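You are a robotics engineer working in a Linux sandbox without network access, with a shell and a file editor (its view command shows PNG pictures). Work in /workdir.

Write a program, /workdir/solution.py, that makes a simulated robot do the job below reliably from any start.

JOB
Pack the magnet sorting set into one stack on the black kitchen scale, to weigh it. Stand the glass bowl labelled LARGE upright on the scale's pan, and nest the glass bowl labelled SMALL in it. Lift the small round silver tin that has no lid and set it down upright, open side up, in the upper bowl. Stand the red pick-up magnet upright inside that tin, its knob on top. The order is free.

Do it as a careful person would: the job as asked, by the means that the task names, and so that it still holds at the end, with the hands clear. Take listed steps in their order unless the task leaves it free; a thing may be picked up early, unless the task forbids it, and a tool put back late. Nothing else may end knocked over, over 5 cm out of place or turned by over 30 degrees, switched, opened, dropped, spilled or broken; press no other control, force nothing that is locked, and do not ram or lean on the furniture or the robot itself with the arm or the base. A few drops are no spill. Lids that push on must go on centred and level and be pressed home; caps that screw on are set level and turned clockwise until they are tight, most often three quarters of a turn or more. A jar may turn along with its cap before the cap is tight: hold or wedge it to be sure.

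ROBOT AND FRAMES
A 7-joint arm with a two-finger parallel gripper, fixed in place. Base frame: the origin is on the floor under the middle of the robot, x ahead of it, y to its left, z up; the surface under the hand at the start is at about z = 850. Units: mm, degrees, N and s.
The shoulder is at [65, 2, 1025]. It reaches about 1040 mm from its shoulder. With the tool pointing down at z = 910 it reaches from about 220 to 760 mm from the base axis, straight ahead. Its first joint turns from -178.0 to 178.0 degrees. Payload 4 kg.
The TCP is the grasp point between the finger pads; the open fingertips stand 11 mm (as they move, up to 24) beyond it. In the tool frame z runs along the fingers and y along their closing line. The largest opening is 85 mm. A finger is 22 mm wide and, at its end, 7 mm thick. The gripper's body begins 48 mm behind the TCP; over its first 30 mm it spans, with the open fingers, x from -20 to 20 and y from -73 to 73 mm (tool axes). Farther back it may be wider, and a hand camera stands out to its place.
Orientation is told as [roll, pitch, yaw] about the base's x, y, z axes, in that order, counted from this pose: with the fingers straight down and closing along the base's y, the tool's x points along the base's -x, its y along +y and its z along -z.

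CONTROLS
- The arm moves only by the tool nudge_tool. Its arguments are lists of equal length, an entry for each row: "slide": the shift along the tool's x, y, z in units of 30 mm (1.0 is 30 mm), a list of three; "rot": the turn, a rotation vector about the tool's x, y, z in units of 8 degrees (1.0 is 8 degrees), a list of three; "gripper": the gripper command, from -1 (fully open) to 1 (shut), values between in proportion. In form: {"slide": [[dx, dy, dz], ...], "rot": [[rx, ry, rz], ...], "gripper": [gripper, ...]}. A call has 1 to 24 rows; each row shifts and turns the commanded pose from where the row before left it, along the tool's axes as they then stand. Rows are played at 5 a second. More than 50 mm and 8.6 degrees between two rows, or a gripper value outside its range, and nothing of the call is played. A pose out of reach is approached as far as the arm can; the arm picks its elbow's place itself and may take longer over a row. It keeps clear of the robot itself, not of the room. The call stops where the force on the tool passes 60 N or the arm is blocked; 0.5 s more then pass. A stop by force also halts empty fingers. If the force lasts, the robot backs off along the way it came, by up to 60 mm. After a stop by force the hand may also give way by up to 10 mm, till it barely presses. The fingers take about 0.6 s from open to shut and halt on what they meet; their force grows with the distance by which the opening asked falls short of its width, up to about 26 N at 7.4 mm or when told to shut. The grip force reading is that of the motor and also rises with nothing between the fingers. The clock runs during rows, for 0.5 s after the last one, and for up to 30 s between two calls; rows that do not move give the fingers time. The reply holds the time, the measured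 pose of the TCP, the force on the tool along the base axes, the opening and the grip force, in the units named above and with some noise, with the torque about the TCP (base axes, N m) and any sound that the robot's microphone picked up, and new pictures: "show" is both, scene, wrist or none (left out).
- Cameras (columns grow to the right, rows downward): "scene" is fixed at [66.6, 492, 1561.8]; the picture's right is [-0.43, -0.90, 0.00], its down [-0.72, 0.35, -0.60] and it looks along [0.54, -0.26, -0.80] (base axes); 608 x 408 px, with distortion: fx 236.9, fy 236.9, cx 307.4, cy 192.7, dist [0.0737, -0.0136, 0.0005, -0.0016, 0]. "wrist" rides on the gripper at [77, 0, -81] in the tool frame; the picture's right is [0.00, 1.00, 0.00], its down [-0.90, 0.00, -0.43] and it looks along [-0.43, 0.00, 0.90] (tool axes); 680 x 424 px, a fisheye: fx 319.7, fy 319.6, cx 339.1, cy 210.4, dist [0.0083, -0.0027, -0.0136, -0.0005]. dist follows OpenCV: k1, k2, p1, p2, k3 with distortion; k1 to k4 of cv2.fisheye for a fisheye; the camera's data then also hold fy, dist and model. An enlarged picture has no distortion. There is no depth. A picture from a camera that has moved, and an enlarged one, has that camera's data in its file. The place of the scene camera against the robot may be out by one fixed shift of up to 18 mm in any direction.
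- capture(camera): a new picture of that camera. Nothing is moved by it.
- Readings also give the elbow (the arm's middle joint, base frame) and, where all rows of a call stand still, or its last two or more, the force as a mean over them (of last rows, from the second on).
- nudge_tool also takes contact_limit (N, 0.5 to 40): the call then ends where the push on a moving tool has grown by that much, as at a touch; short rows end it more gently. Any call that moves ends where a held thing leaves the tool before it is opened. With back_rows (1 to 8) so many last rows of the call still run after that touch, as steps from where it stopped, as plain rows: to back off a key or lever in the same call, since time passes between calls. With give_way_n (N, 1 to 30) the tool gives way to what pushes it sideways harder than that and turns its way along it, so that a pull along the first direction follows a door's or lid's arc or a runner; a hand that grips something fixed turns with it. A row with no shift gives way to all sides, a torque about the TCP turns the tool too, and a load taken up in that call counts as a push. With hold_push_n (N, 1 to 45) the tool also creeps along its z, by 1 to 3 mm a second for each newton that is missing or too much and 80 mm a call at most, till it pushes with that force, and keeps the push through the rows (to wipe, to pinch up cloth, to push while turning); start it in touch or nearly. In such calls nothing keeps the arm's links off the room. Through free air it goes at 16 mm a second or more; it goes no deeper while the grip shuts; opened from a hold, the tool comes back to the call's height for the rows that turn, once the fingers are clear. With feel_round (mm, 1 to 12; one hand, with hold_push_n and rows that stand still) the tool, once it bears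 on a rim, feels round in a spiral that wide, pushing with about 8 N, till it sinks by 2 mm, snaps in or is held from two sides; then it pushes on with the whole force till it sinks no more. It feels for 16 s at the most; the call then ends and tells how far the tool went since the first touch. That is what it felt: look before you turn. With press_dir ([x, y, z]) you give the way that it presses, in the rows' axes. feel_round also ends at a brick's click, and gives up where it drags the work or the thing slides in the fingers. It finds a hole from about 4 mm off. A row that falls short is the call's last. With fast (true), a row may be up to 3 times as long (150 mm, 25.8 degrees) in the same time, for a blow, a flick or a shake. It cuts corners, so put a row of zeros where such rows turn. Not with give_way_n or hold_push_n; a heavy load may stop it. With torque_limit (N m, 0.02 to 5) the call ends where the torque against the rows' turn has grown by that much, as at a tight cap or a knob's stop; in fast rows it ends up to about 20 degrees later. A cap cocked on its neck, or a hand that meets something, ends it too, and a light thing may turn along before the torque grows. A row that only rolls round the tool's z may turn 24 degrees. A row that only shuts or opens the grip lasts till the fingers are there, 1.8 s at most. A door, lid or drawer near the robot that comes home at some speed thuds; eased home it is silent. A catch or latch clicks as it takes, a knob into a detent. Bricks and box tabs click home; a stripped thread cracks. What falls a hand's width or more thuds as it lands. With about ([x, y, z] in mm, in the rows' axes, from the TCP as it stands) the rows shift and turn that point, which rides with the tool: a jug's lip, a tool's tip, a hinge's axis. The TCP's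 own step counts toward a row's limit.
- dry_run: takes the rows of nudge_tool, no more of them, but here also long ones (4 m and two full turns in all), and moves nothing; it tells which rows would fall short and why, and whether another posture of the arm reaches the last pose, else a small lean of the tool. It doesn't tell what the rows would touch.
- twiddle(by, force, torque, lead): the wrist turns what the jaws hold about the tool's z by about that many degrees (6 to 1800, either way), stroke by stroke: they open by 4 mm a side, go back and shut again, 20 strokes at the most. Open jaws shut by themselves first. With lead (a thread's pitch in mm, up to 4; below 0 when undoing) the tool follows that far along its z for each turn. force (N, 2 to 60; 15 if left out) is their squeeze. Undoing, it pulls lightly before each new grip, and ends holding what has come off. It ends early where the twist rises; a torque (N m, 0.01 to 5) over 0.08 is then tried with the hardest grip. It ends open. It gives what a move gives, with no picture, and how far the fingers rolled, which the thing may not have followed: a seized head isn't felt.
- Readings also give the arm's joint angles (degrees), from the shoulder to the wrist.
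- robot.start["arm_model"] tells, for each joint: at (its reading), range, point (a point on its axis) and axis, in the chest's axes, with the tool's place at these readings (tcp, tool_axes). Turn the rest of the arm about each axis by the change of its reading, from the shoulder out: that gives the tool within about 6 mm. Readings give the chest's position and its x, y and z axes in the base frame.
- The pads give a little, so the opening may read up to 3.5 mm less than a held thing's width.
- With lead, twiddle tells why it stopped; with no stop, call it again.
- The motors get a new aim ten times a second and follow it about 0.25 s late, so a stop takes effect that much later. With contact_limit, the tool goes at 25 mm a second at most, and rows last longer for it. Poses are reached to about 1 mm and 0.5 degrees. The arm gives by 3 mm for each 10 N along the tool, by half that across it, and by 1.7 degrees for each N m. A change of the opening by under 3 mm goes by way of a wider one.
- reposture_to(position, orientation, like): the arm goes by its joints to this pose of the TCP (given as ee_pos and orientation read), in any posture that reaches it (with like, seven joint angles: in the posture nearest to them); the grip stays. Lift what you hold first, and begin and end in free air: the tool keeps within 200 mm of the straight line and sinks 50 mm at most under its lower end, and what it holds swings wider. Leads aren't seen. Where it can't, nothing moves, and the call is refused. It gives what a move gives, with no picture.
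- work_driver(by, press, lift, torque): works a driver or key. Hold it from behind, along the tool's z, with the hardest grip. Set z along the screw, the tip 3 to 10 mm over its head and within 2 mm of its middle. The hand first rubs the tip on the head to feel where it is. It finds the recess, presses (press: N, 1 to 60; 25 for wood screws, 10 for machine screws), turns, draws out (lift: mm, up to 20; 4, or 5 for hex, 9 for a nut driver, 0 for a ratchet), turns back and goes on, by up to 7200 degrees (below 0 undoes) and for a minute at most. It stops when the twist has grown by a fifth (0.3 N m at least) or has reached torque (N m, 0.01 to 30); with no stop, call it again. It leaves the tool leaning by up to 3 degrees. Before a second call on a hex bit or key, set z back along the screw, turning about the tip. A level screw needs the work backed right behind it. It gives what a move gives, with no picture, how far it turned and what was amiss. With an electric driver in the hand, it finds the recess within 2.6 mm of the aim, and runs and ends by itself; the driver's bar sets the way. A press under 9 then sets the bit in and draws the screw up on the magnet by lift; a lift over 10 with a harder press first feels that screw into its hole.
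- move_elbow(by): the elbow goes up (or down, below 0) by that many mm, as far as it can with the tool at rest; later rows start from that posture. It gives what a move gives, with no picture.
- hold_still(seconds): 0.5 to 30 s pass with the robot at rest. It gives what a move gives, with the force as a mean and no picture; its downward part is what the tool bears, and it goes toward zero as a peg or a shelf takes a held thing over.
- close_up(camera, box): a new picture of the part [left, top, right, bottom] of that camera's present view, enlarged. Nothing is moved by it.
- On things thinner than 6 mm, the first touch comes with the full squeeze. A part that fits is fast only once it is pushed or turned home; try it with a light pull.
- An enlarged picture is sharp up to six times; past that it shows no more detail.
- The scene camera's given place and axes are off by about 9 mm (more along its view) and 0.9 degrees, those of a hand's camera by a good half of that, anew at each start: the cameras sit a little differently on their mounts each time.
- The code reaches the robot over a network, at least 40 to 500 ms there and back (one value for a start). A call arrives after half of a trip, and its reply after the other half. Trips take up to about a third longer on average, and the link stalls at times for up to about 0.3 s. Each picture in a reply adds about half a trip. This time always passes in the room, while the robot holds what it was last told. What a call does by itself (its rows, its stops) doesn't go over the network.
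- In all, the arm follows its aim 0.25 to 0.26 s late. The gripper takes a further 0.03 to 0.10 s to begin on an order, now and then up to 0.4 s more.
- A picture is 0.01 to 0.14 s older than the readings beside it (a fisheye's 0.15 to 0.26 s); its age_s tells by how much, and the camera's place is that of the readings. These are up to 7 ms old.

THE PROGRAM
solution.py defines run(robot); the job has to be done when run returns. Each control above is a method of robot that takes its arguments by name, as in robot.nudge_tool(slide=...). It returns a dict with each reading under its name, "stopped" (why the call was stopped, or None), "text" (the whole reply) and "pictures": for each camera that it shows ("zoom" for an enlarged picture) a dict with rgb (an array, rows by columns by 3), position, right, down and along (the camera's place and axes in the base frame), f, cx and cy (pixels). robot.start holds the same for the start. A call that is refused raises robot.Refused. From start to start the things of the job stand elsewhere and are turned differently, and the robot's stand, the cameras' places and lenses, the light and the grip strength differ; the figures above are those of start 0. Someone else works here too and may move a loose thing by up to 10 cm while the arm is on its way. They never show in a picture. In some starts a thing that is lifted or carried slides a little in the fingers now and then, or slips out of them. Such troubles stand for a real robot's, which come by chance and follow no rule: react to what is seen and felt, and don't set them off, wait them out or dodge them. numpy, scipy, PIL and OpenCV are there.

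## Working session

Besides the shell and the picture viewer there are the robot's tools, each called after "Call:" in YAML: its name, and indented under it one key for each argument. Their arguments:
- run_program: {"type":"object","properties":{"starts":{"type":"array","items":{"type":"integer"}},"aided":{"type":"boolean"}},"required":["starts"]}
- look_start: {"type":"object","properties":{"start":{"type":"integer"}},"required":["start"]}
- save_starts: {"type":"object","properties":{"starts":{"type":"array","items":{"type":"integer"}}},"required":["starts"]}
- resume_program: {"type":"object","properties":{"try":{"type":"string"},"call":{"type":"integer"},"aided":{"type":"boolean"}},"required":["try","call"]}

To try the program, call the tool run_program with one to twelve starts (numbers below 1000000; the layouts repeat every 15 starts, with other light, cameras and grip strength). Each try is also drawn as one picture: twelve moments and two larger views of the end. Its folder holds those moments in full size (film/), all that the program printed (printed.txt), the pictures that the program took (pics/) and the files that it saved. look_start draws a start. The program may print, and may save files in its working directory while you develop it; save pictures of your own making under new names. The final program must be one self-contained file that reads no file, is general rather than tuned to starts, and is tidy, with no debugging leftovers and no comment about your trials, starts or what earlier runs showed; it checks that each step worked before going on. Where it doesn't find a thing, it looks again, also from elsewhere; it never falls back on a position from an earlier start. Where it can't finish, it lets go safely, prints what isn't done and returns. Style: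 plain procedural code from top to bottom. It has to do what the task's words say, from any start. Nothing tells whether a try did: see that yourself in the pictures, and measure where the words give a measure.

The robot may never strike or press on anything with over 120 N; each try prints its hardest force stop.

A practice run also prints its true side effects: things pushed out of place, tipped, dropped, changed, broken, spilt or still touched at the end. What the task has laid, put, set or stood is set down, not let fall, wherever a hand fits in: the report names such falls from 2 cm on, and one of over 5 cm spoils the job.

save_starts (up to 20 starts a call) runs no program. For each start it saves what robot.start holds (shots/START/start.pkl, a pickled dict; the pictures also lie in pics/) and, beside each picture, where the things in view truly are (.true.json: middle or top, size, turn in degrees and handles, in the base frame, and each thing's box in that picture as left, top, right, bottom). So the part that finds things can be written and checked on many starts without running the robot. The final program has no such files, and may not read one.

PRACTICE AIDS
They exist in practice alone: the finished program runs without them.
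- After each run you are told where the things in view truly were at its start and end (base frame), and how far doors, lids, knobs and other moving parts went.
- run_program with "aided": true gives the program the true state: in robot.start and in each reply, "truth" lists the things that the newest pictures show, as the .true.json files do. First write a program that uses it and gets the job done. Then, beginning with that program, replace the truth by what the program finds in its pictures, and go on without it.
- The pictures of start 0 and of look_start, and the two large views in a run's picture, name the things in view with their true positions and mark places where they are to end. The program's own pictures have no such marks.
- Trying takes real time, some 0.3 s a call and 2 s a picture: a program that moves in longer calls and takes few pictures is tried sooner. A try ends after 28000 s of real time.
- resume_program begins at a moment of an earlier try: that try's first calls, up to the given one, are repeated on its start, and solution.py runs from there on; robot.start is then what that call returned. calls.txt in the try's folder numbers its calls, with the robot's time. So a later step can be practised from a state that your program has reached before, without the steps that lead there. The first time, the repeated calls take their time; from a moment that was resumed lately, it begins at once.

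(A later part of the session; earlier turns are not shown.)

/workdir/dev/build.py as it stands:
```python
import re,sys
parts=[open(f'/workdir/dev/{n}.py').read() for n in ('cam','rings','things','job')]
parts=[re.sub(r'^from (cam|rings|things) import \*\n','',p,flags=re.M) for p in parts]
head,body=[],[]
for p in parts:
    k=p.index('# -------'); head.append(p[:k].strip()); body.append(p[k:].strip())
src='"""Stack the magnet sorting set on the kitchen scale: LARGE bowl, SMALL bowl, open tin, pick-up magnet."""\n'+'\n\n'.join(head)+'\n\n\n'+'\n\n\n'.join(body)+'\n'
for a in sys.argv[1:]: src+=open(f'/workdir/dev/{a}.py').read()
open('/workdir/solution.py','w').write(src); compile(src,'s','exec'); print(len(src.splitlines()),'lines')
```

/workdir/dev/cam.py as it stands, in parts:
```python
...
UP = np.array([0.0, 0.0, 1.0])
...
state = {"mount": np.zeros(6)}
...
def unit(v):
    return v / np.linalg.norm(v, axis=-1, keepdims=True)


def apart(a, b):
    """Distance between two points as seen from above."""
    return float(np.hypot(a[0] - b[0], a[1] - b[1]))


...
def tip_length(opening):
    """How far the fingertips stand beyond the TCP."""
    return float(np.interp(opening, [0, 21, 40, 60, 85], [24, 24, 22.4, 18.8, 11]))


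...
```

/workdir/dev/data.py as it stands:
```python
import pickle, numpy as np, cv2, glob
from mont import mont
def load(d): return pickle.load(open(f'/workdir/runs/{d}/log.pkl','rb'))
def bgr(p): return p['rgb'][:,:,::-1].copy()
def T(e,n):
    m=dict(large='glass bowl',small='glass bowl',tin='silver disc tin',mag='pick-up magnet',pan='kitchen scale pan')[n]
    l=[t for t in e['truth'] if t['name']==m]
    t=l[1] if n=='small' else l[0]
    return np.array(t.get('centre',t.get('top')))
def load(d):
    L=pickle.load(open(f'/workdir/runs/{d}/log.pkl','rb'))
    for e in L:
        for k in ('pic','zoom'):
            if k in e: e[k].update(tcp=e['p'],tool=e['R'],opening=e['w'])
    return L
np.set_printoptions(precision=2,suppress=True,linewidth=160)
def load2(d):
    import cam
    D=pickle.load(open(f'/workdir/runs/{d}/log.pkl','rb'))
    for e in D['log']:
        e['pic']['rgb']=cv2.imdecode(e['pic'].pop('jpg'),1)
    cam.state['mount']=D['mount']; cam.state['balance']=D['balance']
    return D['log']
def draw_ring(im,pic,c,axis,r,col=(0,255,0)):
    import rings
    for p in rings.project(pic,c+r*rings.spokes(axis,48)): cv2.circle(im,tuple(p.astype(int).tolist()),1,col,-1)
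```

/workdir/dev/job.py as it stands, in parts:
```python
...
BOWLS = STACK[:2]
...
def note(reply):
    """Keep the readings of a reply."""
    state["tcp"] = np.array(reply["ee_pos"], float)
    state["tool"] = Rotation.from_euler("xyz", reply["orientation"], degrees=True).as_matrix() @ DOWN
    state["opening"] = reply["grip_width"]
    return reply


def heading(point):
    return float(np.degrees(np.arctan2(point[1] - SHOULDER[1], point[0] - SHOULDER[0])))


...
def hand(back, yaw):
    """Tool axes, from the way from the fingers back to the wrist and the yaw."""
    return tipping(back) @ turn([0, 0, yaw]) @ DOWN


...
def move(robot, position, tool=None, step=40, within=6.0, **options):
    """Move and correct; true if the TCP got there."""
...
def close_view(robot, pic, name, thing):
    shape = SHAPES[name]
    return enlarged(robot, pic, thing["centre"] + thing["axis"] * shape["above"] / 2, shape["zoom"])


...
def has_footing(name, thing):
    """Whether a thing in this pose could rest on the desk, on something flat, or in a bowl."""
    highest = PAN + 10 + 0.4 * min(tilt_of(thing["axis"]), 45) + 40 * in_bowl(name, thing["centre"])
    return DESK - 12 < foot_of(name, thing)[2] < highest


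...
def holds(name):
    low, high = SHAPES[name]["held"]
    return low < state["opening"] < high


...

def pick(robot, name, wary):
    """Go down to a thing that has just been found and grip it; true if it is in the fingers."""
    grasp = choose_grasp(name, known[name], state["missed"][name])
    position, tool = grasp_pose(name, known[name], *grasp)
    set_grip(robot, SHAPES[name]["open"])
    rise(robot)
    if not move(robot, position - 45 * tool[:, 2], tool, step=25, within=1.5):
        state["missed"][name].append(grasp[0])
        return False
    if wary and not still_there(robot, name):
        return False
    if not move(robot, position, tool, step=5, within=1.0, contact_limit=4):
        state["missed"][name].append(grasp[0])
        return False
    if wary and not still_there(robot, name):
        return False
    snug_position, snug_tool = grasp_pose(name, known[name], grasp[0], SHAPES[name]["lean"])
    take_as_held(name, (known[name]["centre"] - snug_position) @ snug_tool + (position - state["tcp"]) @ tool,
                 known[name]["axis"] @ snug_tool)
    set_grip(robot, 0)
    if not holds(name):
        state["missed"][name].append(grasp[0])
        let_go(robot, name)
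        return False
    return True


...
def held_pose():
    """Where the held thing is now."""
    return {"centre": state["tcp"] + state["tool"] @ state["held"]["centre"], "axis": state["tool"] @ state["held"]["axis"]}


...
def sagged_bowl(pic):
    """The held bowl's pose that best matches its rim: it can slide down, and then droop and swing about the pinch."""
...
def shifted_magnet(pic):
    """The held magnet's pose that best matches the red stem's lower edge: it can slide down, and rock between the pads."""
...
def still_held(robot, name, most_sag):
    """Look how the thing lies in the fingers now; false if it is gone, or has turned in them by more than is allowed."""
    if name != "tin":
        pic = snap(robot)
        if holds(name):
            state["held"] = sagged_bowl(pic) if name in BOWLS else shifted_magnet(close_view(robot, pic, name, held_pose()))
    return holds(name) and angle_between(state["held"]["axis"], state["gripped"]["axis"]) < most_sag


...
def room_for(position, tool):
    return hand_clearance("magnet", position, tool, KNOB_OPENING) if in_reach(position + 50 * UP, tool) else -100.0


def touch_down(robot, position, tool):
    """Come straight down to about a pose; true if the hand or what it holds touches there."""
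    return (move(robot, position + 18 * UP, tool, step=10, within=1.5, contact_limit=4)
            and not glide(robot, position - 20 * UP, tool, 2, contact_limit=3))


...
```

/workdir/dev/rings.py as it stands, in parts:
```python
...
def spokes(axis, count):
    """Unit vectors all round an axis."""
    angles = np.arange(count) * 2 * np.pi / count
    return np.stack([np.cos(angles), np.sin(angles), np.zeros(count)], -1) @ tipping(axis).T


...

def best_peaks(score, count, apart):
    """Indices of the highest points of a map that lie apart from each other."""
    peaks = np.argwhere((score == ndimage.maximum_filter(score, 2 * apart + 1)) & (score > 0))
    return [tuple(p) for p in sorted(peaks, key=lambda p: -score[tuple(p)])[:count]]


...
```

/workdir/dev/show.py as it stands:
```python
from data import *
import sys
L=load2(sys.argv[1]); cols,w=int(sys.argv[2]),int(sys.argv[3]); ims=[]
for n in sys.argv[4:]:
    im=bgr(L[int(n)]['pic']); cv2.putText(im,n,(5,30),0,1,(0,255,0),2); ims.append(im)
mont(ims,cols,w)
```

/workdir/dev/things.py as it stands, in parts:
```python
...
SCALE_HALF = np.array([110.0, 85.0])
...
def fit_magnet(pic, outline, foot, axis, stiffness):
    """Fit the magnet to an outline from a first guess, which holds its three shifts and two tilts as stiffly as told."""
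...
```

Call:
resume_program:
  try: "018_start32"
  call: 132
  aided: true

```text
start 32: the program ran to its end; ended at 291 s after 83 calls; force stops 0; side effects: none; picture: runs/023_start32/film.png
truly, at the start (base frame, mm): glass bowl middle [781.0, 190.0, 890.0], turned -90.0 degrees; kitchen scale pan top [418.0, 365.0, 868.0], turned -90.0 degrees; glass bowl middle [549.0, -84.0, 890.0], turned -90.0 degrees; silver disc tin middle [606.0, 103.0, 871.0], turned 46.0 degrees; pick-up magnet middle [359.0, 12.0, 872.0], turned -162.0 degrees
truly, at the end (base frame, mm): glass bowl middle [416.0, 360.0, 896.0], turned -60.0 degrees; kitchen scale pan top [418.0, 365.0, 868.0], turned -90.0 degrees; glass bowl middle [416.0, 360.0, 912.0], turned -34.0 degrees; silver disc tin middle [414.0, 357.0, 899.0], turned 81.0 degrees; pick-up magnet middle [415.0, 359.0, 916.0], turned -123.0 degrees; kitchen scale tare button middle [314.0, 310.0, 869.0], slid to -0.0 (shut 0.0, open 2.0); kitchen scale middle [400.0, 365.0, 859.0], turned -90.0 degrees; plywood base board middle [669.0, 55.0, 856.0], turned -85.0 degrees
truly, parts that move: kitchen scale tare button slides from 0 (shut) to 2 (open) mm: -0 at the start, -0 to -0 on the way, -0 at the end; blue binder clip jaw turns from 0 (shut) to 38 (open) degrees: -0 at the start, -0 to -0 on the way, -0 at the end; cell tester test button slides from 0 (shut) to 5 (open) mm: -0 at the start, -0 to -0 on the way, -0 at the end; bend of the ribbon cable turns from -80 (shut) to 80 (open) degrees: 0 at the start, 0 to 0 on the way, 0 at the end; bend of the ribbon cable turns from -80 (shut) to 80 (open) degrees: 0 at the start, 0 to 0 on the way, 0 at the end; bend of the ribbon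 cable turns from -80 (shut) to 80 (open) degrees: 0 at the start, 0 to 0 on the way, 0 at the end; bend of the ribbon cable turns from -80 (shut) to 80 (open) degrees: 0.1 at the start, 0.1 to 0.1 on the way, 0.1 at the end; bend of the ribbon cable turns from -80 (shut) to 80 (open) degrees: 0.1 at the start, 0.1 to 0.1 on the way, 0.1 at the end
The set stands in one stack on the scale.
```

```bash
cd /workdir && for r in $(ls -d runs/* | tail -2); do echo == $r; grep -A40 "base_unmoved" $r/out.txt | cut -c1-170; done
```

```text
== runs/022_start30
 271.7   base_unmoved -> True
 276.1   still_held -> (True, '#28', '[369.7 466.8 941.1] tilt 1 q 0.00', 'sag 2', 'TRUE [370.0, 466.0, 940.0] tilt 1')
 285.6   stopped: stopped in row 16: the force on the tool changed by as much  [374.8, 469.3, 942.9] [-1.0, -0.1, 1.3] w 20.5
 285.6   lower -> -0.2 seat [374.4 467.5 892.4]
 288.7  check_stack 
 291.8   refit -> #30 tin [371.2 468.7 898. ] tilt 1 q 0.80 TRUE [372.0, 467.0, 896.0] tilt 0
 291.8   refit -> #30 magnet [374.  470.  918.3] tilt 1 q 0.98 TRUE [375.0, 468.0, 914.0] tilt 2
 291.8  check_stack -> ['LARGE', 'SMALL', 'tin', 'magnet']
 295.9  END LARGE TRUE [369.0, 464.0, 896.0] tilt 0 SMALL TRUE [369.0, 464.0, 910.0] tilt 0 tin TRUE [372.0, 467.0, 896.0] tilt 0 magnet TRUE [375.0, 468.0, 914.0] tilt 2
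== runs/023_start32
 252.1   base_unmoved -> True
 256.2   still_held -> (True, '#28', '[417.9 365.3 942. ] tilt 0 q 0.00', 'sag 0', 'TRUE [418.0, 366.0, 944.0] tilt 0')
 263.4   stopped: stopped in row 9: the force on the tool changed by as much a [423.6, 365.5, 958.3] [0.2, 0.5, 0.9] w 20.7
 263.4   lower -> 13.2 seat [422.8 364.7 893. ]
 266.5  check_stack 
 269.3   refit -> #30 tin [417.4 365.5 900.4] tilt 2 q 0.79 TRUE [419.0, 364.0, 899.0] tilt 0
 269.3   refit -> #30 magnet [422.7 366.6 931.5] tilt 1 q 1.00 TRUE [423.0, 366.0, 930.0] tilt 1
 269.3  check_stack -> ['LARGE', 'SMALL', 'tin']
 269.3  find magnet
 271.4   rough_fits -> #32 magnet ['[422.6 366.9 932.3] tilt 2 q 0.90']
 271.4   refit -> #33 magnet [422.5 367.  932.5] tilt 1 q 1.00 TRUE [423.0, 366.0, 930.0] tilt 1
 271.4  find -> (True, '[422.5 366.9 932.5] tilt 0 q 0.00', 'TRUE [423.0, 366.0, 930.0] tilt 1')
 271.4  press_home 
 284.7  press_home -> None
 284.7  check_stack 
 287.8   refit -> #35 tin [414.4 357.  897.4] tilt 2 q 0.81 TRUE [414.0, 357.0, 899.0] tilt 0
 287.8   refit -> #35 magnet [413.8 360.4 918.6] tilt 3 q 0.96 TRUE [415.0, 359.0, 916.0] tilt 4
 287.8  check_stack -> ['LARGE', 'SMALL', 'tin', 'magnet']
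 290.6  END LARGE TRUE [416.0, 360.0, 896.0] tilt 0 SMALL TRUE [416.0, 360.0, 912.0] tilt 0 tin TRUE [414.0, 357.0, 899.0] tilt 0 magnet TRUE [415.0, 359.0, 916.0] tilt 4
```

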